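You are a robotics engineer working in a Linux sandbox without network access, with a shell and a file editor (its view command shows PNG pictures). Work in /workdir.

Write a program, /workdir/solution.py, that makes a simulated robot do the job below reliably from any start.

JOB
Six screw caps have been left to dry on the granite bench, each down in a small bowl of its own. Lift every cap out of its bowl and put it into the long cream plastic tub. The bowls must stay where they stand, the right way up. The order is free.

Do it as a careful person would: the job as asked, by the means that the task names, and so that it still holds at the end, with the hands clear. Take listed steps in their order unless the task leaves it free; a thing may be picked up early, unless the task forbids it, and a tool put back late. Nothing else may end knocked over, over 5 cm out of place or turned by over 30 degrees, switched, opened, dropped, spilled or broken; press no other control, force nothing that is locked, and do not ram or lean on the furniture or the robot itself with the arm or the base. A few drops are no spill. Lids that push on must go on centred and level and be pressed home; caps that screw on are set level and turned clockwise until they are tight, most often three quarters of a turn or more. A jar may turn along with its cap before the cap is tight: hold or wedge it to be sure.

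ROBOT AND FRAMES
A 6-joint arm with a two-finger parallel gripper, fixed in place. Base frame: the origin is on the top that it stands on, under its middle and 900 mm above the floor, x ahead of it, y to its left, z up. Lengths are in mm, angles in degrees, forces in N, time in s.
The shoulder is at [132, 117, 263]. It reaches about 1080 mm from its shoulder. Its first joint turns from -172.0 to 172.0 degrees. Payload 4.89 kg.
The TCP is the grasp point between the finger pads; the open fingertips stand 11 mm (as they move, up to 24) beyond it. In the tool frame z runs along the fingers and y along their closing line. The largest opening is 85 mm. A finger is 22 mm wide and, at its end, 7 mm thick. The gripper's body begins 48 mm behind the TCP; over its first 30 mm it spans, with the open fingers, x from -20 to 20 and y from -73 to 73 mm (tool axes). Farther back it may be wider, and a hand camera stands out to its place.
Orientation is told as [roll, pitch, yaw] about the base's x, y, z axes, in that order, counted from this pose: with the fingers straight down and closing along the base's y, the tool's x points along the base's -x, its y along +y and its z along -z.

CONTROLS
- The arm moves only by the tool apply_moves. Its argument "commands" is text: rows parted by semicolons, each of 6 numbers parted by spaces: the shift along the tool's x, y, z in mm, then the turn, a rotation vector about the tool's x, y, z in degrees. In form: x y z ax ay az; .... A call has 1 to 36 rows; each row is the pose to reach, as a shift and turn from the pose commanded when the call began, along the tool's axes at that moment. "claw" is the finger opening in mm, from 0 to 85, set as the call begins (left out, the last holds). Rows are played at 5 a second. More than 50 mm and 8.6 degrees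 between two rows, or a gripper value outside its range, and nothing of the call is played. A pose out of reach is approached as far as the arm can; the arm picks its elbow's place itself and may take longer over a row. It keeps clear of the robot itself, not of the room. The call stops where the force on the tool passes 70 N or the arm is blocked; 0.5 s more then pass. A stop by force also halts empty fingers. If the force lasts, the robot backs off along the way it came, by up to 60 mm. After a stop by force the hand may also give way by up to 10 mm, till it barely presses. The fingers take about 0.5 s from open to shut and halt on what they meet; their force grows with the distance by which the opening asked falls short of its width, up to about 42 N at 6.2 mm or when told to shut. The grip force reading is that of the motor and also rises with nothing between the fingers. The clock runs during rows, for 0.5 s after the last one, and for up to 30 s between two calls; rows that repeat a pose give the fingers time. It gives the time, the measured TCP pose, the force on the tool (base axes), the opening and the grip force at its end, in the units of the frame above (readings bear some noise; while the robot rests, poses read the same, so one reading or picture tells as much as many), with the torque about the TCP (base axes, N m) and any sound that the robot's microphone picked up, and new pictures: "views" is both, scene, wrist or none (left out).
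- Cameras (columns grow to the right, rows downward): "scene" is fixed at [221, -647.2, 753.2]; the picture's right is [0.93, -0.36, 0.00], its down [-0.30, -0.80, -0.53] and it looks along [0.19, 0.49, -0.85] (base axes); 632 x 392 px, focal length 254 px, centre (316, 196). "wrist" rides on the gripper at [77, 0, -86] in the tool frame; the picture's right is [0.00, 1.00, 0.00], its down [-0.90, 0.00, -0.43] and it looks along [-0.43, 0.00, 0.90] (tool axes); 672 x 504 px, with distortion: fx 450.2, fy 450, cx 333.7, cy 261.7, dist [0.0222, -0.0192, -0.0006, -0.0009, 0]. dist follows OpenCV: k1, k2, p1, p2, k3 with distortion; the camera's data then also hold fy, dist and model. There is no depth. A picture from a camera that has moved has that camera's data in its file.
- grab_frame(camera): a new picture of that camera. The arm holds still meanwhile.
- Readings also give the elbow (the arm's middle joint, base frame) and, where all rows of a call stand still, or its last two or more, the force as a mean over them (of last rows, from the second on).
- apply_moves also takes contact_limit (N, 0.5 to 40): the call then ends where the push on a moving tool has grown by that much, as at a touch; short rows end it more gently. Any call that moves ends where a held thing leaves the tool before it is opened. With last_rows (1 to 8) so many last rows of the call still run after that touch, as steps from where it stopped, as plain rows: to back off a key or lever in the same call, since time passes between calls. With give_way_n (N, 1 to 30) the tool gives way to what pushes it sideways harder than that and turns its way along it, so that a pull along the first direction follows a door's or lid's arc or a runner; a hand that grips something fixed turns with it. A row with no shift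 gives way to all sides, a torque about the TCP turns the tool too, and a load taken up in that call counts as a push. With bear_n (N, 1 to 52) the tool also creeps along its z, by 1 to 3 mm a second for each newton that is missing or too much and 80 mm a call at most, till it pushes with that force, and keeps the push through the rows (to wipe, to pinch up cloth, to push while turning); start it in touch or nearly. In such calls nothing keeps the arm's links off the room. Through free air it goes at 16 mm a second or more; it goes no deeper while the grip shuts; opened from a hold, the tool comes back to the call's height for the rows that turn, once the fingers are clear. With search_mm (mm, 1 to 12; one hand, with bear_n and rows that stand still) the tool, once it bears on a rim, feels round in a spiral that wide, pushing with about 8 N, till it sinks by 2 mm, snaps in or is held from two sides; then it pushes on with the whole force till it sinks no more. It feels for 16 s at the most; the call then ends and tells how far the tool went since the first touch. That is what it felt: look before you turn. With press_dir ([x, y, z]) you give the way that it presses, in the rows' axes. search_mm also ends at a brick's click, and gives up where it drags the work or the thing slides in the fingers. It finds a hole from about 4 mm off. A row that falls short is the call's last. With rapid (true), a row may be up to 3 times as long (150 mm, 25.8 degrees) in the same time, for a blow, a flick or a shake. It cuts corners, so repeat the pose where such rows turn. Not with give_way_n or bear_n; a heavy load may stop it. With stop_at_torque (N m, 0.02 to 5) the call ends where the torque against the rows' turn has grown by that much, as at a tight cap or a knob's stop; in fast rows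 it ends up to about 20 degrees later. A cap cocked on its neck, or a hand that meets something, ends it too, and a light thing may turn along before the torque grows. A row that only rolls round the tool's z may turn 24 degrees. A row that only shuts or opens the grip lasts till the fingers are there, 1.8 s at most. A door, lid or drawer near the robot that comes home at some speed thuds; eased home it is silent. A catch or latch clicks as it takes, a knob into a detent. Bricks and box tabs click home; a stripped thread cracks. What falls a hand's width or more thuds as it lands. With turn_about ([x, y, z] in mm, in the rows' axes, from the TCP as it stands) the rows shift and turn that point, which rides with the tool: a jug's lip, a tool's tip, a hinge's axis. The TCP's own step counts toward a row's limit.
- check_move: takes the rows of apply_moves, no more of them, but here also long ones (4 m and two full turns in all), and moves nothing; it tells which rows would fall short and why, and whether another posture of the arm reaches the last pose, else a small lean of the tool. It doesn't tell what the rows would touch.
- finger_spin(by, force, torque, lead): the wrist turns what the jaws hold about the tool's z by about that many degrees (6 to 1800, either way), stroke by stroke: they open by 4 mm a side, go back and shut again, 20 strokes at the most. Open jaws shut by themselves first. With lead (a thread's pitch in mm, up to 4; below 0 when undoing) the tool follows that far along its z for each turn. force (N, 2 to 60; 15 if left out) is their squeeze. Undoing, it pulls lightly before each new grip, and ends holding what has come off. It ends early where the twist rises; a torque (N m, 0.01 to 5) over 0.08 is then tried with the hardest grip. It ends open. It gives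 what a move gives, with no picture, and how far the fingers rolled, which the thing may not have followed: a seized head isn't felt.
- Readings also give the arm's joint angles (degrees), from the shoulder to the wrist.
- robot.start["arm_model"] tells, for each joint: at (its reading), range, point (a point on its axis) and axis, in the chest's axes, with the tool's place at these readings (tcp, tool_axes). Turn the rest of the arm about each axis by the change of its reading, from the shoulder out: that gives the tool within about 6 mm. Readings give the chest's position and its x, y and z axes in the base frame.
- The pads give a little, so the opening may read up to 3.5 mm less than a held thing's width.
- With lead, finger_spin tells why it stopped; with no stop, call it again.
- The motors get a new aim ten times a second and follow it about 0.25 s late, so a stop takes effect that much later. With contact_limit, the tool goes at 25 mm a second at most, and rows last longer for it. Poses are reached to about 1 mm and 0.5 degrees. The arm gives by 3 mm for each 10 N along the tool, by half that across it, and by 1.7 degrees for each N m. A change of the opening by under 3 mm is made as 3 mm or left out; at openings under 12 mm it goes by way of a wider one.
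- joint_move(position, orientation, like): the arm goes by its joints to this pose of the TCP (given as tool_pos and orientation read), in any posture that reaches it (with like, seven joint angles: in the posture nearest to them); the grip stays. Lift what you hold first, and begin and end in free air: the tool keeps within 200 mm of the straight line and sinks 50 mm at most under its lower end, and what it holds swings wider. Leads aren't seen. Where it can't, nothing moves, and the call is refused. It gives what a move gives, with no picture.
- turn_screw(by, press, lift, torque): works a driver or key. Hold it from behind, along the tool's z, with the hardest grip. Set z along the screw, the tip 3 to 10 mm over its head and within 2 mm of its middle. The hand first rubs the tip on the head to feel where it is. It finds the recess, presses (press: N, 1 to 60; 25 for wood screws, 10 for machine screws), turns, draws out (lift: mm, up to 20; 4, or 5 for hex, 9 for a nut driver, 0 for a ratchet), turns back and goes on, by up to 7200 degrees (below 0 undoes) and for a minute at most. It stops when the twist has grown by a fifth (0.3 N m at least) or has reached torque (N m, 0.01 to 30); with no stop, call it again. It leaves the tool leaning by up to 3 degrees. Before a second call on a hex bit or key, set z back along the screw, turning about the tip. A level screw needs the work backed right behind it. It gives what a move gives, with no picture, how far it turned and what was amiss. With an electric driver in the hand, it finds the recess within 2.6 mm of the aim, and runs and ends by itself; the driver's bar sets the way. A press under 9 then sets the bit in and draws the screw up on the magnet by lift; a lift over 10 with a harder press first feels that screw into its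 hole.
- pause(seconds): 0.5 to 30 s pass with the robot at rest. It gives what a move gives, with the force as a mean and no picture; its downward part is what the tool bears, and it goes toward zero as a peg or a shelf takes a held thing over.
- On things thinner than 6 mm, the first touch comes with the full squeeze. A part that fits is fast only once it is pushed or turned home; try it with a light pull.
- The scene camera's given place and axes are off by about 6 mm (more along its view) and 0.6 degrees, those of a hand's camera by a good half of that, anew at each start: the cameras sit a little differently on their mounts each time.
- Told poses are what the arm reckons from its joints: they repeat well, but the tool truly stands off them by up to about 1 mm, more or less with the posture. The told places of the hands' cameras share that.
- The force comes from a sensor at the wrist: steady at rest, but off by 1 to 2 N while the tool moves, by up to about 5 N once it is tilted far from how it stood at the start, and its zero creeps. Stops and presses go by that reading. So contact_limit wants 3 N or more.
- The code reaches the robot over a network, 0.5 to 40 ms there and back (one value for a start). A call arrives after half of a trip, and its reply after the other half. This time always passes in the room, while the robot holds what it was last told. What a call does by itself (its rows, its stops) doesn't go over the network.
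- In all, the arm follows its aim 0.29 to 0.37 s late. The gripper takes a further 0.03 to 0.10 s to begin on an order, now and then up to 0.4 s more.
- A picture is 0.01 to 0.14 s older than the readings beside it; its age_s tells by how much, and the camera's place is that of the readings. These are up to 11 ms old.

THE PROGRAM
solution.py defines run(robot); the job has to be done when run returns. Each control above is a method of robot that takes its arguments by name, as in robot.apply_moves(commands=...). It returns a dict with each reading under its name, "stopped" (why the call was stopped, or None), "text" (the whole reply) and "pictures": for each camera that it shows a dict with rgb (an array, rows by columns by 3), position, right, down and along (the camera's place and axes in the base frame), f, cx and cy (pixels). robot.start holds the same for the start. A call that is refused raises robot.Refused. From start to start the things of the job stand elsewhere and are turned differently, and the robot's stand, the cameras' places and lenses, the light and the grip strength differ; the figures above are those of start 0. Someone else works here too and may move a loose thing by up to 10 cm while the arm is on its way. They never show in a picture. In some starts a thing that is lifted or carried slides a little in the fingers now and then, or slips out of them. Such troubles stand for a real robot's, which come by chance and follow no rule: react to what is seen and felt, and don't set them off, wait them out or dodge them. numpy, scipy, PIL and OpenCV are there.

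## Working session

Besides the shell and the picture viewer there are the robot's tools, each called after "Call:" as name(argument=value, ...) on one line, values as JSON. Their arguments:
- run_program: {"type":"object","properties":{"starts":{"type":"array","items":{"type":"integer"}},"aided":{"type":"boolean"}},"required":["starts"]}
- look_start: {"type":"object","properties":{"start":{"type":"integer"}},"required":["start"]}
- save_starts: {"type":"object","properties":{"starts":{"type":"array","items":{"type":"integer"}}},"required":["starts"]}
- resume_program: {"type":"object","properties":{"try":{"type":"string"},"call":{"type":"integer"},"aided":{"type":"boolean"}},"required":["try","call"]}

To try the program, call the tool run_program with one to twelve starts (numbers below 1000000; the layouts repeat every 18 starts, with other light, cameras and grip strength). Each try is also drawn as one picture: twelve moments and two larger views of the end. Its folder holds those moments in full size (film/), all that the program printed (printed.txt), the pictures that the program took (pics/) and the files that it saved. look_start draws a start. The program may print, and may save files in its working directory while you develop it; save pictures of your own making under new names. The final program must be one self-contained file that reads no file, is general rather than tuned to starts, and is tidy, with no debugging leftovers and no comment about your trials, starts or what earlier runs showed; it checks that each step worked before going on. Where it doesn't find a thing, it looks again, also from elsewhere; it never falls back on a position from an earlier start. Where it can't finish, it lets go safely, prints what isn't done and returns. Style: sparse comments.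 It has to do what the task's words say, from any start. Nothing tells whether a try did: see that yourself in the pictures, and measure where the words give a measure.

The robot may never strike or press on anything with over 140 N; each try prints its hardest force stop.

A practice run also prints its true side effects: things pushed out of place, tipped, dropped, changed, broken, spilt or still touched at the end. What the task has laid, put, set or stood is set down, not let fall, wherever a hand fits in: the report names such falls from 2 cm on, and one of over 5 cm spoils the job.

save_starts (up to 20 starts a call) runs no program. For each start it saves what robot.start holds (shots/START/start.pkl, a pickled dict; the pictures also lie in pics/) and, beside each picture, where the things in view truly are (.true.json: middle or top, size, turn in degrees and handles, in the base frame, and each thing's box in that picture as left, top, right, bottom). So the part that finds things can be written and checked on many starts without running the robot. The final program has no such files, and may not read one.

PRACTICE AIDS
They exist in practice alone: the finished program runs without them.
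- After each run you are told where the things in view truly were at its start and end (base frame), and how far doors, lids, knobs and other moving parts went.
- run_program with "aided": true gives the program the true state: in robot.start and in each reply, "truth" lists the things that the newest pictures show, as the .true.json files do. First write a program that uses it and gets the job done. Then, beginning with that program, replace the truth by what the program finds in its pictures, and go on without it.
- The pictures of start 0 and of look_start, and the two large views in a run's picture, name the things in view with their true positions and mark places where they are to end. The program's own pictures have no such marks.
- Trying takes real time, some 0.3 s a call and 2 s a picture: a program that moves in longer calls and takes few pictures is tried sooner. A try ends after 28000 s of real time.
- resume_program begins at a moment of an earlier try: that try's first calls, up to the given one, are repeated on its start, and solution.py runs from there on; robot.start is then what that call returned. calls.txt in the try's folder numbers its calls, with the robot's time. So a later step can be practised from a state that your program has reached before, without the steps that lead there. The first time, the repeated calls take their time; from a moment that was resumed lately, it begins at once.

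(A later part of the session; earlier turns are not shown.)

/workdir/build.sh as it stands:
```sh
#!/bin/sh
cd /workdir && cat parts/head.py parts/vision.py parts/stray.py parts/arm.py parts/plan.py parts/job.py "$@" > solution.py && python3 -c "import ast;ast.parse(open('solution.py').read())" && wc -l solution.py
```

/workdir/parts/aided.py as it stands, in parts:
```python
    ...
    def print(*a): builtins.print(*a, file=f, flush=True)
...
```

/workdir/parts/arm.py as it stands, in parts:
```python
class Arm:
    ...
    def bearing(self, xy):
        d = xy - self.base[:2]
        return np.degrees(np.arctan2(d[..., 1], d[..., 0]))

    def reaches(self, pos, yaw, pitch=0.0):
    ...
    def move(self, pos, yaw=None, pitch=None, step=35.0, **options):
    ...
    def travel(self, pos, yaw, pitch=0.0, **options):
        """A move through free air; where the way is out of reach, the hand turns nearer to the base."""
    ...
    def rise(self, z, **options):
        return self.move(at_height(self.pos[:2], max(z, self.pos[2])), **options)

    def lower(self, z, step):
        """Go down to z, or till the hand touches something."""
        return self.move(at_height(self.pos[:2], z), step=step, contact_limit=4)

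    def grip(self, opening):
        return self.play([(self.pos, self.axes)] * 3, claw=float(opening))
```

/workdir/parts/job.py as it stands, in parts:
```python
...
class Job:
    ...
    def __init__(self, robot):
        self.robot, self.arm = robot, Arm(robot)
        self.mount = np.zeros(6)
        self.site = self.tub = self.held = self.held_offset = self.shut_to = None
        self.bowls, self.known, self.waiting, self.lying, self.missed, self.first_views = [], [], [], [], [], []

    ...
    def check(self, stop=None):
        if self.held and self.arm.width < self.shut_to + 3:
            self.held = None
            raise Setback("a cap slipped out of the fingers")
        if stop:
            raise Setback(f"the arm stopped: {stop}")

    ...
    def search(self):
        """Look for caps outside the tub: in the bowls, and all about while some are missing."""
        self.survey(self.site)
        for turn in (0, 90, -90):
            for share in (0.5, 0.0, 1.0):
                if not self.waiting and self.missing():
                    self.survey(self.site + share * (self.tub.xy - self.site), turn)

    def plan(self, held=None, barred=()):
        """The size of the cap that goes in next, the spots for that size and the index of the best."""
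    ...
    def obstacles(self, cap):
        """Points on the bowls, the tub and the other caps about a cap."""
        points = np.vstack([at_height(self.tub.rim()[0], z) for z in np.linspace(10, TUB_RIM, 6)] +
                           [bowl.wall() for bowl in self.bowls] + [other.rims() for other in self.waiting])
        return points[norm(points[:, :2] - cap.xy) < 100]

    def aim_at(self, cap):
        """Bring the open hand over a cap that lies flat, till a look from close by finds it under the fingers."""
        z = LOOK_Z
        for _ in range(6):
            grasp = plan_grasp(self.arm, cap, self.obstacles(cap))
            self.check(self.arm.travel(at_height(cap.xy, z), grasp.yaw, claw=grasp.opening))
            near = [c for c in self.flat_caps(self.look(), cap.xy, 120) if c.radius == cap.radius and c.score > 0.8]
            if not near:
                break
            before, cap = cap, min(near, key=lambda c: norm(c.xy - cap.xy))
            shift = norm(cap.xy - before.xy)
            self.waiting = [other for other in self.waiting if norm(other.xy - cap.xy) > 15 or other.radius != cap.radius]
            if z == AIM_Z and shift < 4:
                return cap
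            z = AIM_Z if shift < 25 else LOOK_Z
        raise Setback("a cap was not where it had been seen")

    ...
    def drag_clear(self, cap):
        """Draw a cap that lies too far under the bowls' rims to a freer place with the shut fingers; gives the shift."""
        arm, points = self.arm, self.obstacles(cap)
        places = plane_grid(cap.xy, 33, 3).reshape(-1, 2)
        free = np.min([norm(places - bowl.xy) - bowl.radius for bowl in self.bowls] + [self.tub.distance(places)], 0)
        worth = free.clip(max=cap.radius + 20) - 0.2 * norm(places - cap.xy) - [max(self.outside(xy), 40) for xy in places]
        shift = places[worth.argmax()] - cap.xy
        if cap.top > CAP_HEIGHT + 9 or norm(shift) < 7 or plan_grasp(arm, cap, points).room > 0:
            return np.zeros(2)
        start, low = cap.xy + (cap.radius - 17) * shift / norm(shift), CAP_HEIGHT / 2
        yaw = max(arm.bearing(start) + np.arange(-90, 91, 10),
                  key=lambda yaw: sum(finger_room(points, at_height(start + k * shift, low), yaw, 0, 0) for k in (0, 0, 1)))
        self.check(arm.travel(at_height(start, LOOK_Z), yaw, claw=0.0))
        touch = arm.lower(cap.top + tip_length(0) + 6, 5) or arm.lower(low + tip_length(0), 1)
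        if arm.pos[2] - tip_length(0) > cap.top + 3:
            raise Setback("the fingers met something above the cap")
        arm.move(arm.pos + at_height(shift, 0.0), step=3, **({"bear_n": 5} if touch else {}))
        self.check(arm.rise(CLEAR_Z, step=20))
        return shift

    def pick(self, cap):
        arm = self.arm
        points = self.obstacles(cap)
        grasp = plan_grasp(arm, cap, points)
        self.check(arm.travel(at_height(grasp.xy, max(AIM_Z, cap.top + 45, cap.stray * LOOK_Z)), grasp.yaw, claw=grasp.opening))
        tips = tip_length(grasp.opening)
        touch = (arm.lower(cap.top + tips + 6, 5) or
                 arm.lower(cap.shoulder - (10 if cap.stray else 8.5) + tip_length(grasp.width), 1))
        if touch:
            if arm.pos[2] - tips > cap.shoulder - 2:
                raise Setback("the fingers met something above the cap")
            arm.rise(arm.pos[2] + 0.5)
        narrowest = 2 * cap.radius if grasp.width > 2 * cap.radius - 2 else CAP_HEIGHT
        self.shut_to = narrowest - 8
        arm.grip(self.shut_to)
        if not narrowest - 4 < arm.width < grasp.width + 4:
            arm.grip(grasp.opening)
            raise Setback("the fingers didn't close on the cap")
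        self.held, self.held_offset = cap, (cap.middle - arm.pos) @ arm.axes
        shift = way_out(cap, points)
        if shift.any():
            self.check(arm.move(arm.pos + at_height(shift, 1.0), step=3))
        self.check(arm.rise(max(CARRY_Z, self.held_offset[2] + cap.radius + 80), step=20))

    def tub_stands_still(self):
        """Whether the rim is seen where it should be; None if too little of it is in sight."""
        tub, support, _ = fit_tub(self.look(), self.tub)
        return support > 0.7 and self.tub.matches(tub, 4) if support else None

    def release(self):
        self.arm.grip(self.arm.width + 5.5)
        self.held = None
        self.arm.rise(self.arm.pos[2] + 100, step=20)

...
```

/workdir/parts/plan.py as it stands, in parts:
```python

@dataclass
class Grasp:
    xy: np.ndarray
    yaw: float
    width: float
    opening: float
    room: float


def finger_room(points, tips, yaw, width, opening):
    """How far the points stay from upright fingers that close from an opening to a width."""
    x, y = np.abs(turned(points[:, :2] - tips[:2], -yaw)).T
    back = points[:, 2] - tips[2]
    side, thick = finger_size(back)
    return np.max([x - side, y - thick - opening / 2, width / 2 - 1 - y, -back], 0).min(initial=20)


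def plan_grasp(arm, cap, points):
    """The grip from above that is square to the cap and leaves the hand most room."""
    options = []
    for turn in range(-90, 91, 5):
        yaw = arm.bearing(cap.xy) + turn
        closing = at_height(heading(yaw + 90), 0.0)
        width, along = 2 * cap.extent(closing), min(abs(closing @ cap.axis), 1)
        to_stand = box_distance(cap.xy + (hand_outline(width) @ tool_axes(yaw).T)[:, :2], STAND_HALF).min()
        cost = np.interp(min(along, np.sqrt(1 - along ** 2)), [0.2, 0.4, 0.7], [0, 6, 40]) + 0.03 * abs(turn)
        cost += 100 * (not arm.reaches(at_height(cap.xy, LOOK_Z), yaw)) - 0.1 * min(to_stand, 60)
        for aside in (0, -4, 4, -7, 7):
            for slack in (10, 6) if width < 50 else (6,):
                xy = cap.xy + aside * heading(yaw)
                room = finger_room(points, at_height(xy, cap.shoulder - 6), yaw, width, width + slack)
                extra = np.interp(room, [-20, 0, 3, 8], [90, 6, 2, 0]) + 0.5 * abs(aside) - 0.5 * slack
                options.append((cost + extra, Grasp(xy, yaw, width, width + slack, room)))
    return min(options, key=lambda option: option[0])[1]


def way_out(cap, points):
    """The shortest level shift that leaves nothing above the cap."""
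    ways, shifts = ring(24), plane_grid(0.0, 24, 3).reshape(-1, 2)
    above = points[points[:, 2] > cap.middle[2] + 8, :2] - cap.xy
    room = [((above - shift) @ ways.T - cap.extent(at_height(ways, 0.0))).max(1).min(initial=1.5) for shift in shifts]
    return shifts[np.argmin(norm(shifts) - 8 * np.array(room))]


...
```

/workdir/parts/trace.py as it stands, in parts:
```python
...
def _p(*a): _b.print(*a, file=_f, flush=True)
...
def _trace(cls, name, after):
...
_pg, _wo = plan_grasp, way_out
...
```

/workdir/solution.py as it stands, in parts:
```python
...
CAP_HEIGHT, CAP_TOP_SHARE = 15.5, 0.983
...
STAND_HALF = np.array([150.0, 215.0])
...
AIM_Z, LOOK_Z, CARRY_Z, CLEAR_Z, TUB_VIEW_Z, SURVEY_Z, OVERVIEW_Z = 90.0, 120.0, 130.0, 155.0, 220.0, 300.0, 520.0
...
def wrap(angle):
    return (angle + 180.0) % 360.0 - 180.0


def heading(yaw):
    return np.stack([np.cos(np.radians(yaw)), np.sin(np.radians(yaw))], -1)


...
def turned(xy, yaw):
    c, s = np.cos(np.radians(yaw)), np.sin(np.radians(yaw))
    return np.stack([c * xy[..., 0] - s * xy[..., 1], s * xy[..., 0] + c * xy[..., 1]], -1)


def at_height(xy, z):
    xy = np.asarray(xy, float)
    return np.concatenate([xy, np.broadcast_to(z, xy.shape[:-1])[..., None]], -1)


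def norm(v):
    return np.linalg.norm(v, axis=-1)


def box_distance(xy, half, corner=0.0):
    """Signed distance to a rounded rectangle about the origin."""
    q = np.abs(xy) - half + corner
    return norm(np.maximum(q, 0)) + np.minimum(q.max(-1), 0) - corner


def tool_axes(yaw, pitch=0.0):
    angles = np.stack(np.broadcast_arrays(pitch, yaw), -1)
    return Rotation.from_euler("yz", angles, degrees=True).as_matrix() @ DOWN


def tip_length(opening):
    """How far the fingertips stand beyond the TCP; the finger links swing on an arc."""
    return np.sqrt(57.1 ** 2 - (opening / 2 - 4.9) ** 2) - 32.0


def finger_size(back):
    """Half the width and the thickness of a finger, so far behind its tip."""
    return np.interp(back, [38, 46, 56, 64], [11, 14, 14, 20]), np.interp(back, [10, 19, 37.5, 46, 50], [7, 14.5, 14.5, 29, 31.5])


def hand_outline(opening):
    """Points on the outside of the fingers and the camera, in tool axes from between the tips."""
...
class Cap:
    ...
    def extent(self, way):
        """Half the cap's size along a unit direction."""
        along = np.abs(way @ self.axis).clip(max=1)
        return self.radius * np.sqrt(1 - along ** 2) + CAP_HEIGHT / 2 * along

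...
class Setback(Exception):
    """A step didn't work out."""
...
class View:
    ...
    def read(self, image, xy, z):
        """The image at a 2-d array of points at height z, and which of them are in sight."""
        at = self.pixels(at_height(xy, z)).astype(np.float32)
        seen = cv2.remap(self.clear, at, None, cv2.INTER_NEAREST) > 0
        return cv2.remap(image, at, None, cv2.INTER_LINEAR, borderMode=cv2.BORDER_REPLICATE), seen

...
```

```bash
cd /workdir && cat parts/vision.py parts/stray.py parts/trace.py parts/slips.py t_end.py; ls runs | tail -20
```

```text
def blurred(image, sigma):
    return cv2.GaussianBlur(np.asarray(image, np.float32), (0, 0), sigma)


def camera_pose(picture, mount):
    axes = np.array([picture["right"], picture["down"], picture["along"]], float)
    return picture["position"] + mount[:3] @ axes, Rotation.from_rotvec(mount[3:], degrees=True).as_matrix() @ axes


class View:
    """A picture that can be read at points in the room. Colours are (brightness, red, blue) against its usual grey."""

    def __init__(self, picture, mount=np.zeros(6), hidden=()):
        self.picture = picture
        self.origin, self.axes = camera_pose(picture, mount)
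        self.focal = np.array([picture["f"], picture.get("fy", picture["f"])])
        self.rgb = blurred(picture["rgb"], 0.7)
        red, green, blue = np.log(self.rgb + 10).transpose(2, 0, 1)
        self.colours = np.dstack([0.4 * np.log(self.rgb.mean(2) + 10), red - green, blue - green])
        self.clear = np.ones(red.shape, np.uint8)
        for solid in hidden:
            cv2.fillConvexPoly(self.clear, cv2.convexHull(self.pixels(solid).astype(np.int32)), 0)
        self.clear = cv2.erode(self.clear, np.ones((15, 15), np.uint8))
        lit = (self.colours[..., 0] > np.percentile(self.colours[..., 0], 40)) & (self.clear > 0)
        self.colours -= np.median(self.colours[lit], 0)

    def pixels(self, points):
        q = (points - self.origin) @ self.axes.T
        x, y = (q[..., i] / q[..., 2].clip(10) for i in (0, 1))
        if self.picture.get("dist") is not None:
            k1, k2, p1, p2, k3 = self.picture["dist"]
            r = (x * x + y * y).clip(max=1.5)
            gain = 1 + r * (k1 + r * (k2 + r * k3))
            x, y = x * gain + 2 * p1 * x * y + p2 * (r + 2 * x * x), y * gain + p1 * (r + 2 * y * y) + 2 * p2 * x * y
        return (np.stack([x, y], -1) * self.focal + [self.picture["cx"], self.picture["cy"]]).clip(-5000, 5000)

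    def place(self, pixel, z):
        ray = np.r_[(pixel - [self.picture["cx"], self.picture["cy"]]) / self.focal, 1] @ self.axes
        return (self.origin + ray * (z - self.origin[2]) / min(ray[2], -0.01))[:2]

    def read(self, image, xy, z):
        """The image at a 2-d array of points at height z, and which of them are in sight."""
        at = self.pixels(at_height(xy, z)).astype(np.float32)
        seen = cv2.remap(self.clear, at, None, cv2.INTER_NEAREST) > 0
        return cv2.remap(image, at, None, cv2.INTER_LINEAR, borderMode=cv2.BORDER_REPLICATE), seen

    def pixel_size(self, xy, z):
        return norm(at_height(xy, z) - self.origin) / self.focal[0]

    def facing(self, points, normals, z):
        """Where on an outline the wall below it is in sight."""
        return ((points - self.origin[:2]) * normals).sum(1) < -0.08 * (self.origin[2] - z)

    def edges(self, points, normals, z, reach, from_bright=False):
        """An outline snapped to the strongest edges along its normals, and which of its points are in sight."""
        steps = np.linspace(-reach, reach, 41)
        rgb, seen = self.read(self.rgb, points[:, None] + steps[:, None] * normals[:, None], z)
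        change = np.gradient(rgb, axis=1)
        light = change.mean(2)
        tint = norm(change - light[..., None])
        strength = 2 * tint - light if from_bright else np.hypot(tint, 0.5 * light)
        return points + steps[strength.argmax(1), None] * normals, seen.all(1)


class Plan:
    """A view laid out on a level plane, with the direction of its edges."""

    def __init__(self, view, centre, half, z, faint):
        size = view.pixel_size(centre, z)
        self.step = float(np.clip(2 * size, 1.5, 3.0))
        self.grid = plane_grid(centre, half, self.step)
        self.colours, seen = view.read(blurred(view.colours, 0.4 * self.step / size), self.grid, z)
        self.seen = cv2.erode(seen.astype(np.float32), np.ones((3, 3)))
        dy, dx = np.gradient(blurred(self.colours, 0.6), axis=(0, 1))
        tensor = blurred(np.dstack([dx * dx - dy * dy, 2 * dx * dy, dx * dx + dy * dy]).reshape(*seen.shape, 3, 3).sum(3), 0.8)
        self.edges = tensor[..., :2] * (self.seen / (tensor[..., 2] + faint ** 2))[..., None]

    def mean(self, values, weights):
        weights = np.float32(weights / weights.sum())
        return cv2.filter2D(np.float32(values * self.seen), -1, weights) / cv2.filter2D(self.seen, -1, weights).clip(0.6)

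    def outline(self, distance):
        """For each place, how well the edges follow a shape given by its signed distances."""
        ny, nx = np.gradient(distance, self.step)
        band = np.exp(-(distance / self.step) ** 2)
        band /= band.sum()
        along = sum(cv2.filter2D(self.edges[..., i], -1, np.float32(band * n)) for i, n in enumerate((nx * nx - ny * ny, 2 * nx * ny)))
        return along / cv2.filter2D(self.seen, -1, np.float32(band)).clip(0.6)

    def peaks(self, score, least, apart, most):
        score = score.copy()
        for _ in range(most):
            at = np.unravel_index(score.argmax(), score.shape)
            if score[at] < least:
                return
            yield at
            score[norm(self.grid - self.grid[at]) < apart] = -1


def fit_circle(view, xy, radius, z):
    """Centre, radius and the share of the outline that confirms them; None if too little is in sight."""
    rays, size = ring(90), view.pixel_size(xy, z)
    for reach in (3.5, 2.0, 1.5):
        points, seen = view.edges(xy + radius * rays, rays, z, max(reach, 2 * size))
        points = points[seen & ~view.facing(points, rays, z)]
        if len(points) < 24:
            return None
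        fit = least_squares(lambda v: norm(points - v[:2]) - v[2], [*xy, radius], loss="cauchy", f_scale=0.7 * size)
        xy, radius = fit.x[:2], fit.x[2]
    return xy, radius, np.mean(np.abs(fit.fun) < max(0.5, 0.7 * size))


def find_caps(view, centre, half, z):
    """Coloured discs of a cap's size whose tops lie near height z, best first."""
    plan = Plan(view, centre, half + 40, z, 0.008)
    spoke = norm(plane_grid(0.0, 42, plan.step))
    found = []
    for radius in CAP_COUNTS:
        sizes = radius * np.array([0.93, 0.99, 1.05, 1.12])
        scores = np.array([plan.outline(spoke - size) for size in sizes])
        for at in plan.peaks(scores.max(0) * (norm(plan.grid - centre) < half), 0.55, 0.6 * radius, 14):
            fit = fit_circle(view, plan.grid[at], sizes[scores[:, at[0], at[1]].argmax()], z)
            if not fit or fit[2] < 0.6 or not 0.88 < fit[1] / radius < 1.25:
                continue
            xy, size, support = fit
            colours, seen = view.read(view.colours, xy + np.array([0.3, 0.5, 0.7, 1.2])[:, None, None] * size * ring(36), z)
            colour = np.median(colours[:3][seen[:3]], 0)
            gaps = norm(colours - colour)
            if np.median(gaps[3]) > 0.1 + 1.5 * np.median(gaps[:3][seen[:3]]):
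                found.append(Cap(xy, radius, z, colour, support * scores[:, at[0], at[1]].max(), size))
    caps = []
    for cap in sorted(found, key=lambda c: -c.score):
        if not any(norm(cap.xy - c.xy) < max(cap.radius, c.radius) and
                   (cap.score < 0.75 or norm(cap.xy - c.xy) < 5 or norm(cap.colour - c.colour) < 0.2) for c in caps):
            caps.append(cap)
    return caps


def levelled(view, cap, floor):
    """The cap moved along its line of sight to the height that its apparent size tells, but not below the floor."""
    ray = at_height(cap.xy, cap.top) - view.origin
    share = min(CAP_TOP_SHARE * cap.radius / cap.seen_radius, (floor + CAP_HEIGHT - view.origin[2]) / ray[2])
    place = view.origin + share * ray
    return cap if abs(place[2] - cap.top) < 4 else replace(cap, xy=place[:2], top=place[2])


def find_bowls(view, centre, half):
    """Centres of small pale bowls."""
    plan = Plan(view, centre, half + 60, BOWL_RIM, 0.006)
    spoke = norm(plane_grid(0.0, 70, plan.step))
    pale = plan.mean((norm(plan.colours[..., 1:]) < 0.3) & (plan.colours[..., 0] > -0.25), (spoke > 40) & (spoke < 52))
    score = np.max([plan.outline(spoke - radius) for radius in (54, 56.5, 59, 61)], 0)
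    return [plan.grid[at] for at in plan.peaks(score * (pale > 0.5) * (norm(plan.grid - centre) < half), 0.62, 80, 12)]


def fit_bowl(view, xy):
    """The bowl near xy as its rim shows it; None if the rim isn't clear."""
    fits = [(fit, radius) for radius in BOWL_RADII for fit in [fit_circle(view, xy, radius, BOWL_SHAPE * radius)] if fit]
    fits = [(fit[2], Bowl(fit[0], radius)) for fit, radius in fits if fit[2] > 0.7 and abs(fit[1] - radius) < 2]
    return max(fits, key=lambda fit: fit[0])[1] if fits else None


def find_tubs(view, centre, half):
    """Likely poses of the tub with their scores, best first: a rim with a pale cream inside."""
    plan = Plan(view, centre, half + 120, TUB_RIM, 0.006)
    patch = plane_grid(0.0, 126, plan.step)
    light, red, blue = blurred(plan.colours, 1.0).transpose(2, 0, 1)
    pale = (np.hypot(red, blue) < 0.3) & (cv2.erode(plan.colours[..., 0], np.ones((3, 3))) > -0.2)
    cream = pale * np.interp(-red - blue, [0.0, 0.04], [0.3, 1.0]) * (red < 0.06)
    yaws, scores = np.arange(0, 180, 4.0), []
    for yaw in yaws:
        d = box_distance(turned(patch, -yaw), TUB_HALF - 1, TUB_CORNER)
        scores.append(plan.outline(d) + 0.4 * (plan.mean(cream, (d < 0) & (d > -20)) - 1))
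    best = np.max(scores, 0)
    peaks = plan.peaks(best * (norm(plan.grid - centre) < half), 0.3, 60, 4)
    return [(Tub(plan.grid[at], yaws[np.argmax([s[at] for s in scores])]), best[at]) for at in peaks]


def fit_tub(view, guess):
    """The tub's pose fitted to its rim, the share of the rim in sight that confirms it, and whether that fixes it both ways."""
    tub = guess
    for reach in (7, 4, 3):
        rim, outward = tub.rim()
        inner = view.facing(rim, outward, TUB_RIM)[:, None]
        shift = TUB_WALL * inner * outward
        edge, seen = view.edges(rim - shift, np.where(inner, -outward, outward), TUB_RIM, reach, True)
        edge = (edge + shift)[seen]
        if len(edge) < 25:
            return guess, 0.0, False
        fit = least_squares(lambda v: np.r_[Tub(v[:2], v[2]).distance(edge) - v[3], 0.2 * (v[:2] - guess.xy), 0.5 * v[3]],
                            [*tub.xy, tub.yaw, 0], bounds=([-np.inf] * 3 + [-2], [np.inf] * 3 + [1]),
                            loss="cauchy", f_scale=0.1 * reach + 0.5)
        tub = Tub(fit.x[:2], fit.x[2])
    good = np.abs(fit.fun[:-3]) < 1.5
    return tub, good.mean(), (np.abs(turned(outward, -tub.yaw)[seen][good]) > 0.7).sum(0).min() >= 8


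def fit_mount(sightings):
    """Shift and turn of the hand camera that make its views of each cap agree, and the worst miss that remains."""
    def residuals(mount):
        parts = [mount / np.repeat([10.0, 1.2], 3)]
        for seen in sightings:
            places = []
            for view, cap in seen:
                origin, axes = camera_pose(view.picture, mount)
                ray = (at_height(cap.xy, cap.top) - view.origin) @ view.axes.T @ axes
                places.append((origin + ray * (cap.top - origin[2]) / ray[2])[:2])
            parts.append((places - np.mean(places, 0)).ravel())
        return np.concatenate(parts)

    fit = least_squares(residuals, np.zeros(6), loss="soft_l1", f_scale=0.5, x_scale=np.repeat([3, 0.4], 3))
    return fit.x, np.abs(fit.fun[6:]).max()


def tinted(colours, colour):
    """Which of the colours are this one, lit or shaded."""
    strength = norm(colour[1:])
    along, across = (colours[..., 1:] @ way / strength for way in (colour[1:], turned(colour[1:], 90)))
    return (along > np.clip(0.42 * strength, 0.13, 0.3)) & (np.abs(across) < 0.05 + 0.27 * along)


def find_patches(view, cap, others):
    """Patches that have a cap's colour and are none of the others: the cap as it would lie there, and the outline in pixels."""
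    mask = np.uint8(blurred(tinted(view.colours, cap.colour) * view.clear, 1.0) > 0.45)
    for other in others:
        if cap.unlikeness(other) < 0.9:
            cv2.fillConvexPoly(mask, cv2.convexHull(view.pixels(other.rims(3.0)).astype(np.int32)), 0)
    patches = []
    for contour in cv2.findContours(mask, cv2.RETR_EXTERNAL, cv2.CHAIN_APPROX_SIMPLE)[0]:
        hull = cv2.convexHull(contour)[:, 0]
        xy = view.place((hull.min(0) + hull.max(0)) / 2, cap.middle[2])
        if 0.15 < cv2.contourArea(hull) * (view.pixel_size(xy, cap.middle[2]) / cap.radius) ** 2 / np.pi < 2.5:
            patches.append((replace(cap, xy=xy, stray=True), hull))
    return patches


def fit_pose(cap, sightings):
    """The cap posed so as to fill its outlines in several views, parts of which may be hidden. Its score tells how well."""
    ways = ring(24).T

    def posed(v):
        return cap.posed(v[:3], Rotation.from_rotvec([v[3], v[4], 0]).apply(UP))

    def residuals(v):
        model = posed(v)
        rims, lean = model.rims(), norm(model.axis[:2])
        gaps = np.concatenate([((outline @ ways).max(0) - (view.pixels(rims) @ ways).max(0)) * view.pixel_size(v[:2], v[2])
                               for view, outline in sightings]) - v[5]
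        misses = np.where(gaps > 0, np.sqrt(0.25 + np.abs(gaps)) - 0.5, -np.sqrt(np.log1p(gaps ** 2) / 2))
        return np.r_[misses, 3 * min(rims[:, 2].min(), 0), 3 * np.tanh(3 * lean) * model.axis[2], 2 * v[5]]

    leans = [np.zeros(2)] + [tilt * way for tilt in (0.6, 1.4) for way in ring(6)]
    fits = [least_squares(residuals, [*cap.middle, *lean, 0], x_scale=[1, 1, 3, 0.1, 0.1, 0.5], max_nfev=25) for lean in leans]
    fit = min(fits, key=lambda fit: fit.cost)
    return replace(posed(fit.x), score=np.mean(np.abs(fit.fun[:-3]) < 0.6))


import builtins as _b, time as _t
_f = open('dbg.txt', 'w')
np.set_printoptions(precision=1, suppress=True, linewidth=200)
def _p(*a): _b.print(*a, file=_f, flush=True)
def _c(c): return 'r%d %s top%.1f s%.2f' % (c.radius, c.xy, c.top, c.score) if isinstance(c, Cap) else [_c(x) for x in c] if isinstance(c, list) else c
def _trace(cls, name, after):
    inner = getattr(cls, name)
    def outer(self, *a, **k):
        try:
            r = inner(self, *a, **k)
        except Exception as e:
            _p(name, 'RAISED', repr(e)); raise
        _p(name, after(self, r, a, k)); return r
    setattr(cls, name, outer)
_trace(Arm, 'play', lambda s, r, a, k: 't%.0f %s %s F%s w%s %s %s %s' % (s.reply['time_s'], s.reply['tool_pos'], s.reply['orientation'], s.reply['force'], s.width, k, r or '', s.reply.get('sound', '')))
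_trace(Job, 'flat_caps', lambda s, r, a, k: _c(r))
_trace(Job, 'calibrate', lambda s, r, a, k: s.mount)
_trace(Job, 'see_tub', lambda s, r, a, k: (r, s.tub, _c(s.lying)))
_trace(Job, 'tub_stands_still', lambda s, r, a, k: r)
_trace(Job, 'plan', lambda s, r, a, k: (r[0], r[1].uv[r[2]], 'lift %.1f yaw %.0f pitch %.0f' % (r[1].lift[r[2]], r[1].yaw[r[2]], r[1].pitch[r[2]])))
_trace(Job, 'pick', lambda s, r, a, k: (_c(s.held), s.arm.width, s.held_offset))
_trace(Job, 'locate', lambda s, r, a, k: (_c(r), r.middle, 'tilt %.0f' % np.degrees(np.arccos(abs(r.axis[2])))))
_trace(Job, 'survey', lambda s, r, a, k: (_c(s.waiting), [c.stray for c in s.waiting], len(s.bowls)))
_pg, _wo = plan_grasp, way_out
def plan_grasp(arm, cap, points):
    g = _pg(arm, cap, points)
    _p('grasp', g, 'turn %.0f aside %.0f room %.1f' % (g.yaw - arm.bearing(cap.xy), norm(g.xy - cap.xy), finger_room(points, at_height(g.xy, cap.shoulder - 6), g.yaw, g.width, g.opening))); return g
def way_out(cap, points):
    s = _wo(cap, points); _p('way_out', s); return s
_trace(Job, 'drag_clear', lambda s, r, a, k: r)


# harness: lets go of some caps on the way, as a slip would
_place = Job.place
def _slipping(self):
    if not hasattr(self, 'rng'):
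        self.rng = np.random.default_rng(int(self.robot.start['pictures']['scene']['f'] * 1000)); self.dropped = []; self.just = False
    cap, arm = self.held, self.arm
    if not self.just and (cap.radius > 20 or self.rng.random() < 0.4):
        self.dropped.append(cap); self.just = True
        p = cap.xy + self.rng.uniform(0.15, 0.6) * (self.tub.xy + self.rng.uniform(-50, 50, 2) - cap.xy)
        if cap.radius > 20 or self.rng.random() < 0.3:
            homes = np.array([c.xy for c in self.known]); far = homes[np.argsort(norm(homes - self.tub.xy))[:4]]
            p = far.mean(0) + self.rng.uniform(8, 28) * heading(self.rng.uniform(0, 360))
        arm.travel(at_height(p, CARRY_Z), arm.bearing(p) + self.rng.uniform(-40, 40))
        arm.play([(arm.pos + at_height(5 * i * heading(arm.bearing(p)), 0), arm.axes) for i in (1, 2, 2)], claw=85.0); self.held = None
        _p('DROP', _c(cap), p)
        raise Setback('dropped')
    self.just = False
    return _place(self)
Job.place = _slipping
import sys,re
for run in sys.argv[1:]:
    out=[]
    for l in open(run+'/dbg.txt'):
        if l.startswith('grasp'): room=l.split()[-1]
        if l.startswith(('DROP','locate','pick','way_out','drag')) and '[0. 0.]' not in l:
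            if l.startswith('pick') and 'RAISED' not in l: out.append('pick R'+room); continue
            if l.startswith('DROP'): out.append('\n  DROP '+l.split()[1]); continue
            if l.startswith('locate') and 'RAISED' not in l: l='loc '+l.split("'")[1].split()[-1]+l.split("'")[2]+l.split("'")[3]
            out.append(re.sub(r'\s+',' ',re.sub(r"np.float64|array|[\(\)',]|Setback|top|\.\d?\b(?!\d)",'',l.strip()))[:44])
    print(run[-3:],' | '.join(out))
012_start304
012_start306
012_start307
012_start309
012_start311
012_start313
013_start307
014_start301
014_start306
014_start311
014_start313
014_start316
014_start317
015_start313
016_start305
016_start308
016_start310
016_start312
016_start315
016_start316
```

View /workdir/v/x.png

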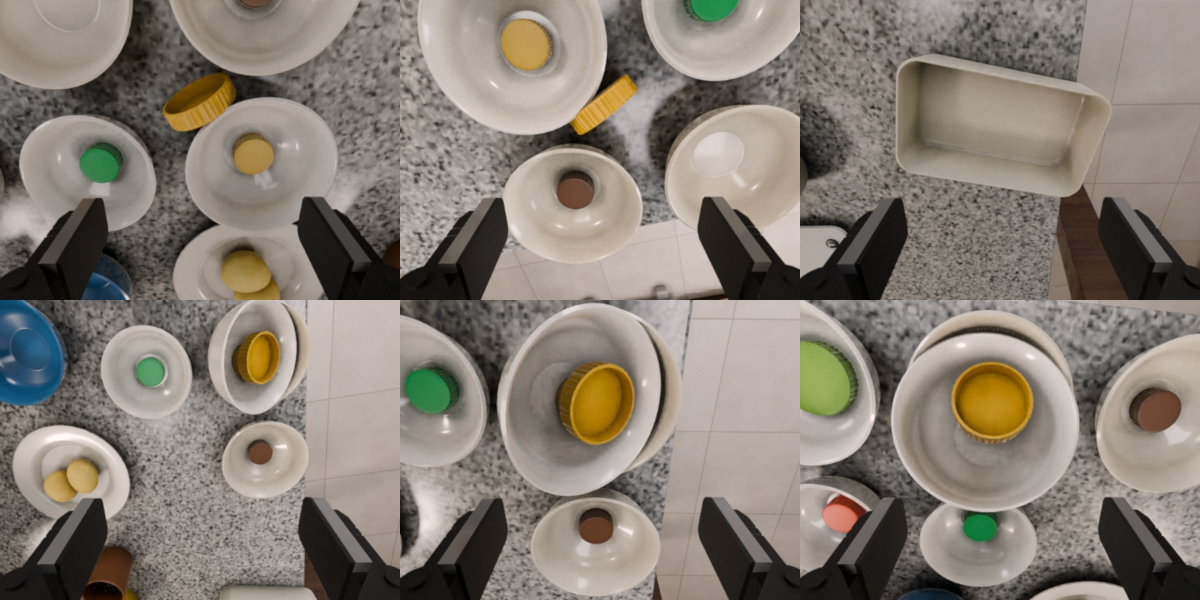

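```bash
cd /workdir && grep -n -A22 -m1 "^locate" runs/016_start312/dbg.txt | cut -c1-220; echo; grep -n "^play.*claw': \(2\|5\)[08]\.0" runs/016_start313/dbg.txt | cut -c1-200 | head -20
```

```text
52:locate ('r29 [ 375.7 -423.8] top60.2 s0.81', array([ 375.7, -423.8,   30.4]), 'tilt 82')
53-drag_clear [0. 0.]
54-grasp Grasp(xy=array([ 368.7, -424. ]), yaw=np.float64(1.673748465777031), width=np.float64(36.047449764838774), opening=np.float64(46.047449764838774), room=np.float64(-1.8476219843931112)) turn 55 aside 7 room -1.8
55-play t103 [368.4, -424.4, 119.9] [-0.2, -0.1, 1.6] F[0.4, 0.0, -0.1] w46.1 {'claw': np.float64(46.047449764838774)}  
56-play t105 [368.4, -424.0, 88.4] [-0.2, -0.1, 1.6] F[0.5, 0.0, 0.3] w46.1 {'contact_limit': 4}  
57-play t112 [368.3, -424.2, 53.3] [-0.2, -0.1, 1.6] F[0.3, 0.0, 0.2] w46.1 {'contact_limit': 4}  
58-play t114 [368.9, -423.9, 48.2] [0.1, 0.1, 1.6] F[-1.0, -1.3, 1.8] w46.1 {'contact_limit': 4}  
59-play t120 [369.1, -425.5, 52.8] [-1.4, -0.1, 1.6] F[-0.2, -0.6, 9.1] w22.4 {'claw': 7.5} fell short 
60-way_out [-3.  6.]
61-play t121 [366.6, -420.2, 53.5] [-0.1, -0.4, 1.8] F[2.1, -4.4, 8.7] w22.4 {}  
62-play t124 [365.9, -419.7, 125.6] [1.7, -0.1, 1.6] F[-0.1, -0.5, -2.8] w15.7 {} fell short 
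63-pick RAISED Setback('the arm stopped: fell short')
64-play t125 [365.9, -419.6, 155.9] [0.0, 0.0, 1.6] F[0.2, 0.2, -2.7] w15.7 {}  
65-play t128 [358.7, -297.3, 154.5] [0.0, -0.2, -44.8] F[0.0, -0.2, -2.8] w15.7 {}  
66-play t130 [359.2, -297.6, 130.7] [-0.1, -0.3, -44.8] F[0.2, -0.1, -1.3] w15.7 {'contact_limit': 4} stopped in row 8: the force on the tool changed by as much as was asked; the commanded pose now lies on the row's line
67-play t131 [358.3, -298.2, 130.5] [-0.1, -0.3, -44.7] F[0.4, 0.0, 0.2] w21.8 {'claw': 21.2}  
68-play t134 [359.1, -297.5, 230.5] [-0.1, -0.3, -44.7] F[0.2, 0.1, -0.3] w21.8 {}  
69-play t138 [687.5, -637.6, 220.0] [-0.1, -4.8, -45.3] F[-0.1, 0.1, 0.3] w85.1 {'claw': 85.0}  
70-see_tub (True, Tub(xy=array([ 712.6, -665.2]), yaw=np.float64(33.225223850096576)), [])
71-play t143 [333.9, -374.8, 300.4] [-0.1, -0.2, -53.8] F[0.1, -0.2, 0.5] w85.1 {'claw': 85.0}  
72-flat_caps ['r18 [ 270.  -395.8] top22.5 s0.97', 'r18 [ 463.7 -399.5] top22.5 s0.92']
73-survey (['r29 [ 266.5 -202.1] top22.5 s0.93', 'r18 [ 171.2 -297.1] top22.5 s0.97', 'r18 [ 270.  -395.8] top22.5 s0.95', 'r18 [ 463.7 -399.5] top22.5 s0.91', 'r18 [ 368.5 -494.6] top22.5 s0.89', 'r29 [ 370.1 -301.3] to
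74-plan (np.float64(18.0), array([64., -8.]), 'lift 0.0 yaw 183 pitch 15')
grep: runs/016_start313/dbg.txt: No such file or directory
```

```bash
cd /workdir && for r in runs/01[3-6]_*; do [ -f $r/dbg.txt ] && grep -B3 "^pick" $r/dbg.txt | grep -v "^way_out\|^--" ; done | python3 -c "
import sys,re
L=[l for l in sys.stdin]
for i,l in enumerate(L):
    if l.startswith('pick') and 'RAISED' not in l:
        a=[re.search(r'F\[(.*?)\] w([\d.]+)',x) for x in L[i-2:i]]
        if all(a): print([x.group(1)+' w'+x.group(2) for x in a], l.split()[1])
" | awk 'NR%3==0' | head -50
```

```text
['-0.2, 0.0, -0.1 w35.2', '-0.1, -1.0, 0.0 w35.2'] ('r18
['-0.3, -0.5, 1.1 w34.7', '-0.2, -0.2, -0.1 w34.7'] ('r18
['-3.5, 2.5, 24.5 w57.6', '0.1, -0.1, -0.3 w57.6'] ('r29
['-1.0, 0.9, 3.7 w34.8', '-0.8, -0.1, -0.4 w34.8'] ('r18
['-0.3, -0.2, 1.2 w35.6', '-0.4, 0.4, 0.5 w35.6'] ('r18
['-0.9, 0.7, 2.6 w35.6', '-0.6, -0.1, 0.8 w35.6'] ('r18
['0.1, -0.1, 0.5 w35.6', '0.2, -0.4, 0.2 w35.6'] ('r18
['0.2, -0.3, 0.4 w35.6', '-0.2, -0.3, -0.2 w35.6'] ('r18
['-0.3, 0.0, 0.3 w35.6', '-0.1, -0.2, 0.2 w35.6'] ('r18
['-0.7, 0.3, 0.7 w35.2', '-0.8, 0.2, -0.1 w35.2'] ('r18
['0.7, 0.3, -0.5 w35.6', '0.6, 0.3, -1.3 w35.6'] ('r18
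['0.7, 0.1, -0.7 w35.6', '0.8, 0.0, -0.8 w35.6'] ('r18
['-0.2, 0.2, 3.0 w57.1', '0.4, -0.1, -0.7 w57.1'] ('r29
['0.0, 0.0, -0.1 w34.7', '0.2, 0.1, -0.6 w34.7'] ('r18
['-0.3, -0.1, -0.1 w57.1', '-0.2, -0.1, -0.2 w57.1'] ('r29
['-0.6, 0.0, 0.9 w36.1', '-0.6, -0.6, -0.5 w36.1'] ('r18
['-0.5, 1.2, 1.1 w57.1', '0.2, 0.6, -1.2 w57.1'] ('r29
['-0.1, 1.8, -0.4 w35.2', '-0.3, 1.1, -1.1 w35.2'] ('r18
['0.2, 0.5, 3.4 w57.1', '0.1, 0.1, -0.2 w57.1'] ('r29
['0.1, 0.4, 0.2 w35.7', '-0.5, 0.4, 0.0 w35.7'] ('r18
['-0.1, 0.9, -0.1 w34.9', '0.1, 0.6, -0.6 w34.9'] ('r18
['0.0, 0.6, -0.4 w35.7', '-0.1, 0.5, -1.2 w35.7'] ('r18
['0.5, -0.5, 0.7 w35.6', '0.1, -0.1, -0.4 w35.6'] ('r18
['0.9, -0.7, 0.7 w35.3', '-0.1, -0.7, -0.1 w35.3'] ('r18
['0.2, -1.6, 1.6 w57.1', '-0.6, -0.1, -0.8 w57.1'] ('r29
['-0.6, -0.2, 0.5 w35.6', '-0.9, -0.3, 0.0 w35.6'] ('r18
['-0.1, 0.4, 4.2 w57.4', '0.0, -0.3, -0.7 w57.4'] ('r29
['0.8, -0.2, 0.3 w56.2', '0.7, -0.6, -0.8 w56.2'] ('r29
['0.5, -0.3, 0.0 w35.5', '0.4, -0.2, -0.5 w35.5'] ('r18
['0.4, -0.1, -0.3 w35.6', '0.2, -0.4, -0.1 w35.6'] ('r18
['1.2, 0.4, 6.6 w57.6', '0.4, -0.5, -0.6 w57.6'] ('r29
['0.3, 0.0, 0.0 w35.6', '0.4, -0.2, -0.2 w35.6'] ('r18
['-0.1, 0.1, 0.5 w57.5', '-0.5, 0.1, -0.2 w57.5'] ('r29
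['-1.8, 6.8, 28.0 w57.3', '0.2, 0.0, 0.1 w57.3'] ('r29
['-0.4, 0.0, 0.8 w35.6', '0.0, 0.6, -1.2 w35.6'] ('r18
['-0.8, -0.2, 4.1 w57.3', '0.1, -0.4, -0.3 w57.3'] ('r29
['0.4, 0.0, 0.2 w35.5', '0.1, 0.1, -0.2 w35.5'] ('r18
['0.4, -0.3, 0.0 w57.6', '0.6, -0.3, -0.3 w57.6'] ('r29
['-0.3, -0.4, 3.6 w57.2', '-0.1, -1.6, 0.1 w57.2'] ('r29
['0.0, -1.6, 0.9 w56.8', '-0.3, -0.4, 0.0 w56.8'] ('r29
['-0.3, -0.9, 0.6 w35.6', '-0.8, -0.8, 0.3 w35.6'] ('r18
['0.0, 0.4, -0.3 w35.2', '0.2, -0.1, -0.5 w35.2'] ('r18
['-0.1, 0.5, -0.2 w57.1', '0.1, 0.6, -0.9 w57.1'] ('r29
['0.0, 0.5, -0.6 w35.5', '-0.2, 1.1, -0.8 w35.5'] ('r18
```

```bash
cd /workdir && cat runs/01[2-6]_*/dbg.txt 2>/dev/null | python3 -c "
import sys,re
tilt=None
for l in sys.stdin:
    if l.startswith('locate') and 'RAISED' not in l: tilt=int(re.search(r'tilt (\d+)',l).group(1))
    if l.startswith('grasp') and 'width=' in l: w=float(re.search(r'width=(?:np.float64\()?([\d.]+)',l).group(1)); room=l.split()[-1]
    m=re.search(r\"F\[(.*?)\] w([\d.]+) \{'claw': (7.5|28.0|50.0)\}(.*)\",l)
    if m: g=(m.group(2),m.group(1),m.group(4).strip()[:20])
    if l.startswith('pick'):
        if tilt is not None and (tilt>8 or 'RAISED' in l): print('tilt',tilt,'w%.0f'%w,'room',room,g,l[5:60].strip())
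        tilt=None
"; ls runs/016_start313 2>/dev/null; ls runs/015_start313
```

```text
tilt 76 w36 room 5.0 ('35.6', '-0.1, 0.7, 0.9', '') ('r18 [ 403.7 -529.6] top22.5 s0.95', 35.6, array([ 0.
tilt 52 w59 room -0.9 ('50.7', '-1.9, 0.1, 1.3', '') RAISED Setback("the fingers didn't close on the cap")
tilt 3 w59 room -3.4 ('50.7', '-1.9, 0.1, 1.3', '') RAISED Setback('the fingers met something above the cap
tilt 50 w38 room 4.3 ('36.1', '-0.6, 0.0, 0.9', '') ('r18 [ 327.9 -447.7] top74.0 s0.92', 36.1, array([ 0.1
tilt 4 w59 room -1.8 ('36.1', '-0.6, 0.0, 0.9', '') RAISED Setback('the fingers met something above the cap
tilt 5 w59 room -1.8 ('36.1', '-0.6, 0.0, 0.9', '') RAISED Setback('the fingers met something above the cap
tilt 60 w58 room 4.7 ('57.6', '0.6, 0.9, -0.4', '') ('r29 [ 484.9 -439.2] top64.2 s0.99', 57.6, array([-0.1
tilt 81 w36 room -0.3 ('35.3', '-0.3, -0.4, 0.8', '') ('r18 [ 323.4 -452.3] top38.6 s0.78', 35.3, array([-7.1
tilt 76 w60 room -0.2 ('58.0', '-0.2, -0.7, 0.7', '') ('r29 [ 349.2 -424.9] top60.1 s0.97', 58.0, array([ 0.2
tilt 77 w58 room 0.4 ('57.7', '0.1, -0.8, 0.4', '') ('r29 [ 362.  -416.7] top61.7 s0.88', 57.7, array([-6.8
tilt 82 w36 room -1.8 ('22.4', '-0.2, -0.6, 9.1', 'fell short') RAISED Setback('the arm stopped: fell short')
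tilt 27 w60 room 9.6 ('58.9', '0.0, 0.8, 3.5', '') ('r29 [ 366.6 -302.2] top64.2 s0.76', 58.9, array([-0.
tilt 26 w38 room 8.6 ('35.5', '0.0, 0.2, -0.1', '') RAISED Setback('the fingers met something above the cap
tilt 6 w37 room 8.7 ('35.5', '0.0, 0.2, -0.1', '') RAISED Setback('the fingers met something above the cap
tilt 70 w60 room -4.2 ('57.2', '-0.3, -0.4, 3.6', '') RAISED Setback('the fingers met something above the cap
tilt 70 w60 room -4.1 ('57.2', '-0.3, -0.4, 3.6', '') RAISED Setback('the fingers met something above the cap
tilt 23 w60 room -2.4 ('35.2', '0.0, -0.5, 1.4', '') RAISED Setback('the fingers met something above the cap
tilt 22 w60 room -1.6 ('50.8', '0.2, -0.8, 1.8', '') RAISED Setback("the fingers didn't close on the cap")
tilt 22 w60 room -1.5 ('50.8', '0.9, -0.4, 2.8', '') RAISED Setback("the fingers didn't close on the cap")
tilt 23 w59 room -0.8 ('58.0', '-0.9, -1.0, 1.0', '') ('r29 [ 368.6 -386.1] top37.2 s0.86', 58.0, array([ 7.
calls.txt
dbg.txt
film
film.png
pics
printed.txt
solution.py
```

```bash
cd /workdir && cp -r parts parts_bak2 && python3 - <<'EOF'
import re
p=open('parts/plan.py').read()
old=p[p.index('@dataclass\nclass Grasp'):p.index('def way_out')]
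new='''@dataclass
class Grasp:
    tips: np.ndarray
    yaw: float
    opening: float
    least: float
    most: float
    room: float


def finger_room(points, tips, yaw, width, opening):
    """How far the points stay from upright fingers that close from an opening to a width."""
    x, y = np.abs(turned(points[:, :2] - tips[:2], -yaw)).T
    back = points[:, 2] - tips[2]
    side, thick = finger_size(back)
    return np.max([x - side, y - thick - opening / 2, width / 2 - 1 - y, -back], 0).min(initial=20)


def plan_grasp(arm, cap, points, tried):
    """The grip from above that is square to the cap and leaves the hand most room: by its sides, or by its faces if on edge."""
    options = []
    for turn in range(-90, 91, 5):
        yaw = arm.bearing(cap.xy) + turn
        closing = at_height(heading(yaw + 90), 0.0)
        width, along = 2 * cap.extent(closing), min(abs(closing @ cap.axis), 1)
        if width > 2 * cap.radius - 2:
            least, most, z = 2 * cap.radius, width, cap.shoulder - (10 if cap.stray else 8.5)
        else:
            least, most, z = CAP_HEIGHT, CAP_HEIGHT, cap.top - 8
        to_stand = box_distance(cap.xy + (hand_outline(width) @ tool_axes(yaw).T)[:, :2], STAND_HALF).min()
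        cost = np.interp(min(along, np.sqrt(1 - along ** 2)), [0.2, 0.4, 0.7], [0, 6, 40]) + 0.03 * abs(turn)
        cost += 100 * (not arm.reaches(at_height(cap.xy, LOOK_Z), yaw)) - 0.1 * min(to_stand, 60) + 4 * (least == CAP_HEIGHT)
        cost += 10 * sum(norm(old.tips[:2] - cap.xy) < 15 and abs(wrap(2 * (old.yaw - yaw))) < 25 for old in tried)
        for aside in (0, -4, 4, -7, 7):
            for slack in (10, 6) if width < 50 else (6,):
                tips = at_height(cap.xy + aside * heading(yaw), z)
                room = finger_room(points, tips + [0, 0, 2.5], yaw, least, width + slack)
                extra = np.interp(room, [-20, 0, 3, 8], [90, 6, 2, 0]) + 0.5 * abs(aside) - 0.5 * slack
                options.append((cost + extra, Grasp(tips, yaw, width + slack, least, most, room)))
    return min(options, key=lambda option: option[0])[1]


'''
open('parts/plan.py','w').write(p.replace(old,new))

j=open('parts/job.py').read()
j=j.replace("self.missed, self.first_views = [], [], [], [], [], []","self.missed = [], [], [], [], []\n        self.first_views, self.tried = [], []")
j=j.replace("plan_grasp(self.arm, cap, self.obstacles(cap))","plan_grasp(self.arm, cap, self.obstacles(cap), self.tried)")
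j=j.replace("plan_grasp(arm, cap, points).room","plan_grasp(arm, cap, points, self.tried).room")
old=j[j.index("    def pick(self, cap):"):j.index("    def tub_stands_still")]
new='''    def pick(self, cap):
        arm = self.arm
        points = self.obstacles(cap)
        grasp = plan_grasp(arm, cap, points, self.tried)
        self.tried.append(grasp)
        above = at_height(grasp.tips[:2], max(AIM_Z, cap.top + 45, cap.stray * LOOK_Z))
        self.check(arm.travel(above, grasp.yaw, claw=grasp.opening))
        empty, length = arm.load(), tip_length(grasp.opening)
        if arm.lower(cap.top + length + 6, 5) or arm.lower(grasp.tips[2] + tip_length(grasp.most), 1):
            if arm.pos[2] - length > grasp.tips[2] + 7:
                raise Setback("the fingers met something above the cap")
            arm.rise(arm.pos[2] + 0.5)
        self.shut_to = grasp.least - 8
        arm.grip(self.shut_to)
        if not grasp.least - 4 < arm.width < grasp.most + 2.5:
            arm.grip(grasp.opening)
            raise Setback("the fingers didn't close on the cap")
        self.held, self.held_offset, taken_at = cap, (cap.middle - arm.pos) @ arm.axes, arm.pos
        shift = way_out(cap, points)
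        if shift.any():
            self.check(arm.move(arm.pos + at_height(shift, 1.0), step=3))
        stop = arm.rise(max(CARRY_Z, self.held_offset[2] + cap.radius + 80), step=20)
        if arm.load() > empty + 1.5:
            arm.move(taken_at, step=3, contact_limit=6)
            self.release()
            raise Setback("a bowl came up with the cap")
        self.check(stop)

'''
j=j.replace(old,new)
open('parts/job.py','w').write(j)

a=open('parts/arm.py').read()
a+='''
    def load(self):
        """The downward force on the hand at rest."""
        self.reply = self.robot.pause(seconds=0.5)
        return -self.reply["force"][2]
'''
open('parts/arm.py','w').write(a)

t=open('parts/trace.py').read()
old=t[t.index("def plan_grasp"):t.index("def way_out")]
new='''def plan_grasp(arm, cap, points, tried):
    g = _pg(arm, cap, points, tried)
    _p('grasp', g.tips, 'open %.0f least %.0f most %.0f' % (g.opening, g.least, g.most), 'turn %.0f aside %.0f room %.1f' % (g.yaw - arm.bearing(cap.xy), norm(g.tips[:2] - cap.xy), g.room)); return g
'''
t=t.replace(old,new)+"_trace(Arm, 'load', lambda s, r, a, k: r)\n"
open('parts/trace.py','w').write(t)
EOF
./build.sh parts/trace.py parts/slips.py; grep -n "grasp\.\(xy\|width\)" solution.py
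```

```text
1132 solution.py
```

```bash
cd /workdir && python3 - <<'EOF'
j=open('parts/job.py').read()
j=j.replace("            self.check(arm.move(arm.pos + at_height(shift, 1.0), step=3))\n","            arm.move(arm.pos + at_height(shift, 1.0), step=3)\n")
open('parts/job.py','w').write(j)
EOF
./build.sh parts/trace.py parts/slips.py
```

```text
1132 solution.py
```

Call:
run_program(starts=[312], aided=true)

```text
start 312: the program ran to its end; ended at 603 s after 265 calls; force stops 0; side effects: none; picture: runs/017_start312/film.png
truly, at the start (base frame, mm): strawberry jam jar lid middle [265.0, -201.0, 15.0], turned -45.0 degrees; food tub middle [712.0, -665.0, 30.0], turned -147.0 degrees; peanut butter jar lid middle [364.0, -300.0, 15.0], turned -45.0 degrees; sweetener bottle cap middle [170.0, -297.0, 15.0], turned -45.0 degrees; honey bottle cap middle [269.0, -396.0, 15.0], turned -45.0 degrees; soy sauce bottle cap middle [368.0, -495.0, 15.0], turned -45.0 degrees; fabric softener bottle cap middle [463.0, -399.0, 15.0], turned -45.0 degrees; bowl middle [364.0, -300.0, 26.0], turned -45.0 degrees; bowl middle [265.0, -201.0, 26.0], turned -45.0 degrees; bowl middle [463.0, -399.0, 26.0], turned -45.0 degrees; bowl middle [269.0, -396.0, 24.0], turned -45.0 degrees; bowl middle [170.0, -297.0, 24.0], turned -45.0 degrees; bowl middle [368.0, -495.0, 26.0], turned -45.0 degrees
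truly, at the end (base frame, mm): strawberry jam jar lid middle [679.0, -664.0, 27.0], turned 119.0 degrees; food tub middle [712.0, -665.0, 30.0], turned -147.0 degrees; peanut butter jar lid middle [677.0, -664.0, 12.0], turned -74.0 degrees; sweetener bottle cap middle [773.0, -638.0, 12.0], turned -131.0 degrees; honey bottle cap middle [740.0, -678.0, 12.0], turned -23.0 degrees; soy sauce bottle cap middle [697.0, -713.0, 12.0], turned -44.0 degrees; fabric softener bottle cap middle [728.0, -616.0, 12.0], turned -44.0 degrees; bowl middle [364.0, -300.0, 26.0], turned -45.0 degrees; bowl middle [269.0, -396.0, 24.0], turned -45.0 degrees; bowl middle [265.0, -201.0, 26.0], turned -45.0 degrees; bowl middle [170.0, -297.0, 24.0], turned -45.0 degrees; bowl middle [463.0, -399.0, 26.0], turned -45.0 degrees; bowl middle [368.0, -495.0, 26.0], turned -45.0 degrees; bowl middle [127.0, -467.0, 27.0], turned -45.0 degrees; boiled potato middle [267.0, -586.0, 25.0], turned -42.0 degrees; saucer middle [255.0, -608.0, 11.0], turned -45.0 degrees
truly, parts that move: kitchen scale tare button slides from 0 (shut) to 2 (open) mm: -0 at the start, -0 to -0 on the way, -0 at the end; can crusher ram slides from 0 (shut) to 105 (open) mm: -0 at the start, -0 to -0 on the way, -0 at the end
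Looking again: dropped.
Looking again: dropped.
Looking again: a cap was not where it had been seen.
Looking again: dropped.
Looking again: dropped.
All six caps are in the tub.
```

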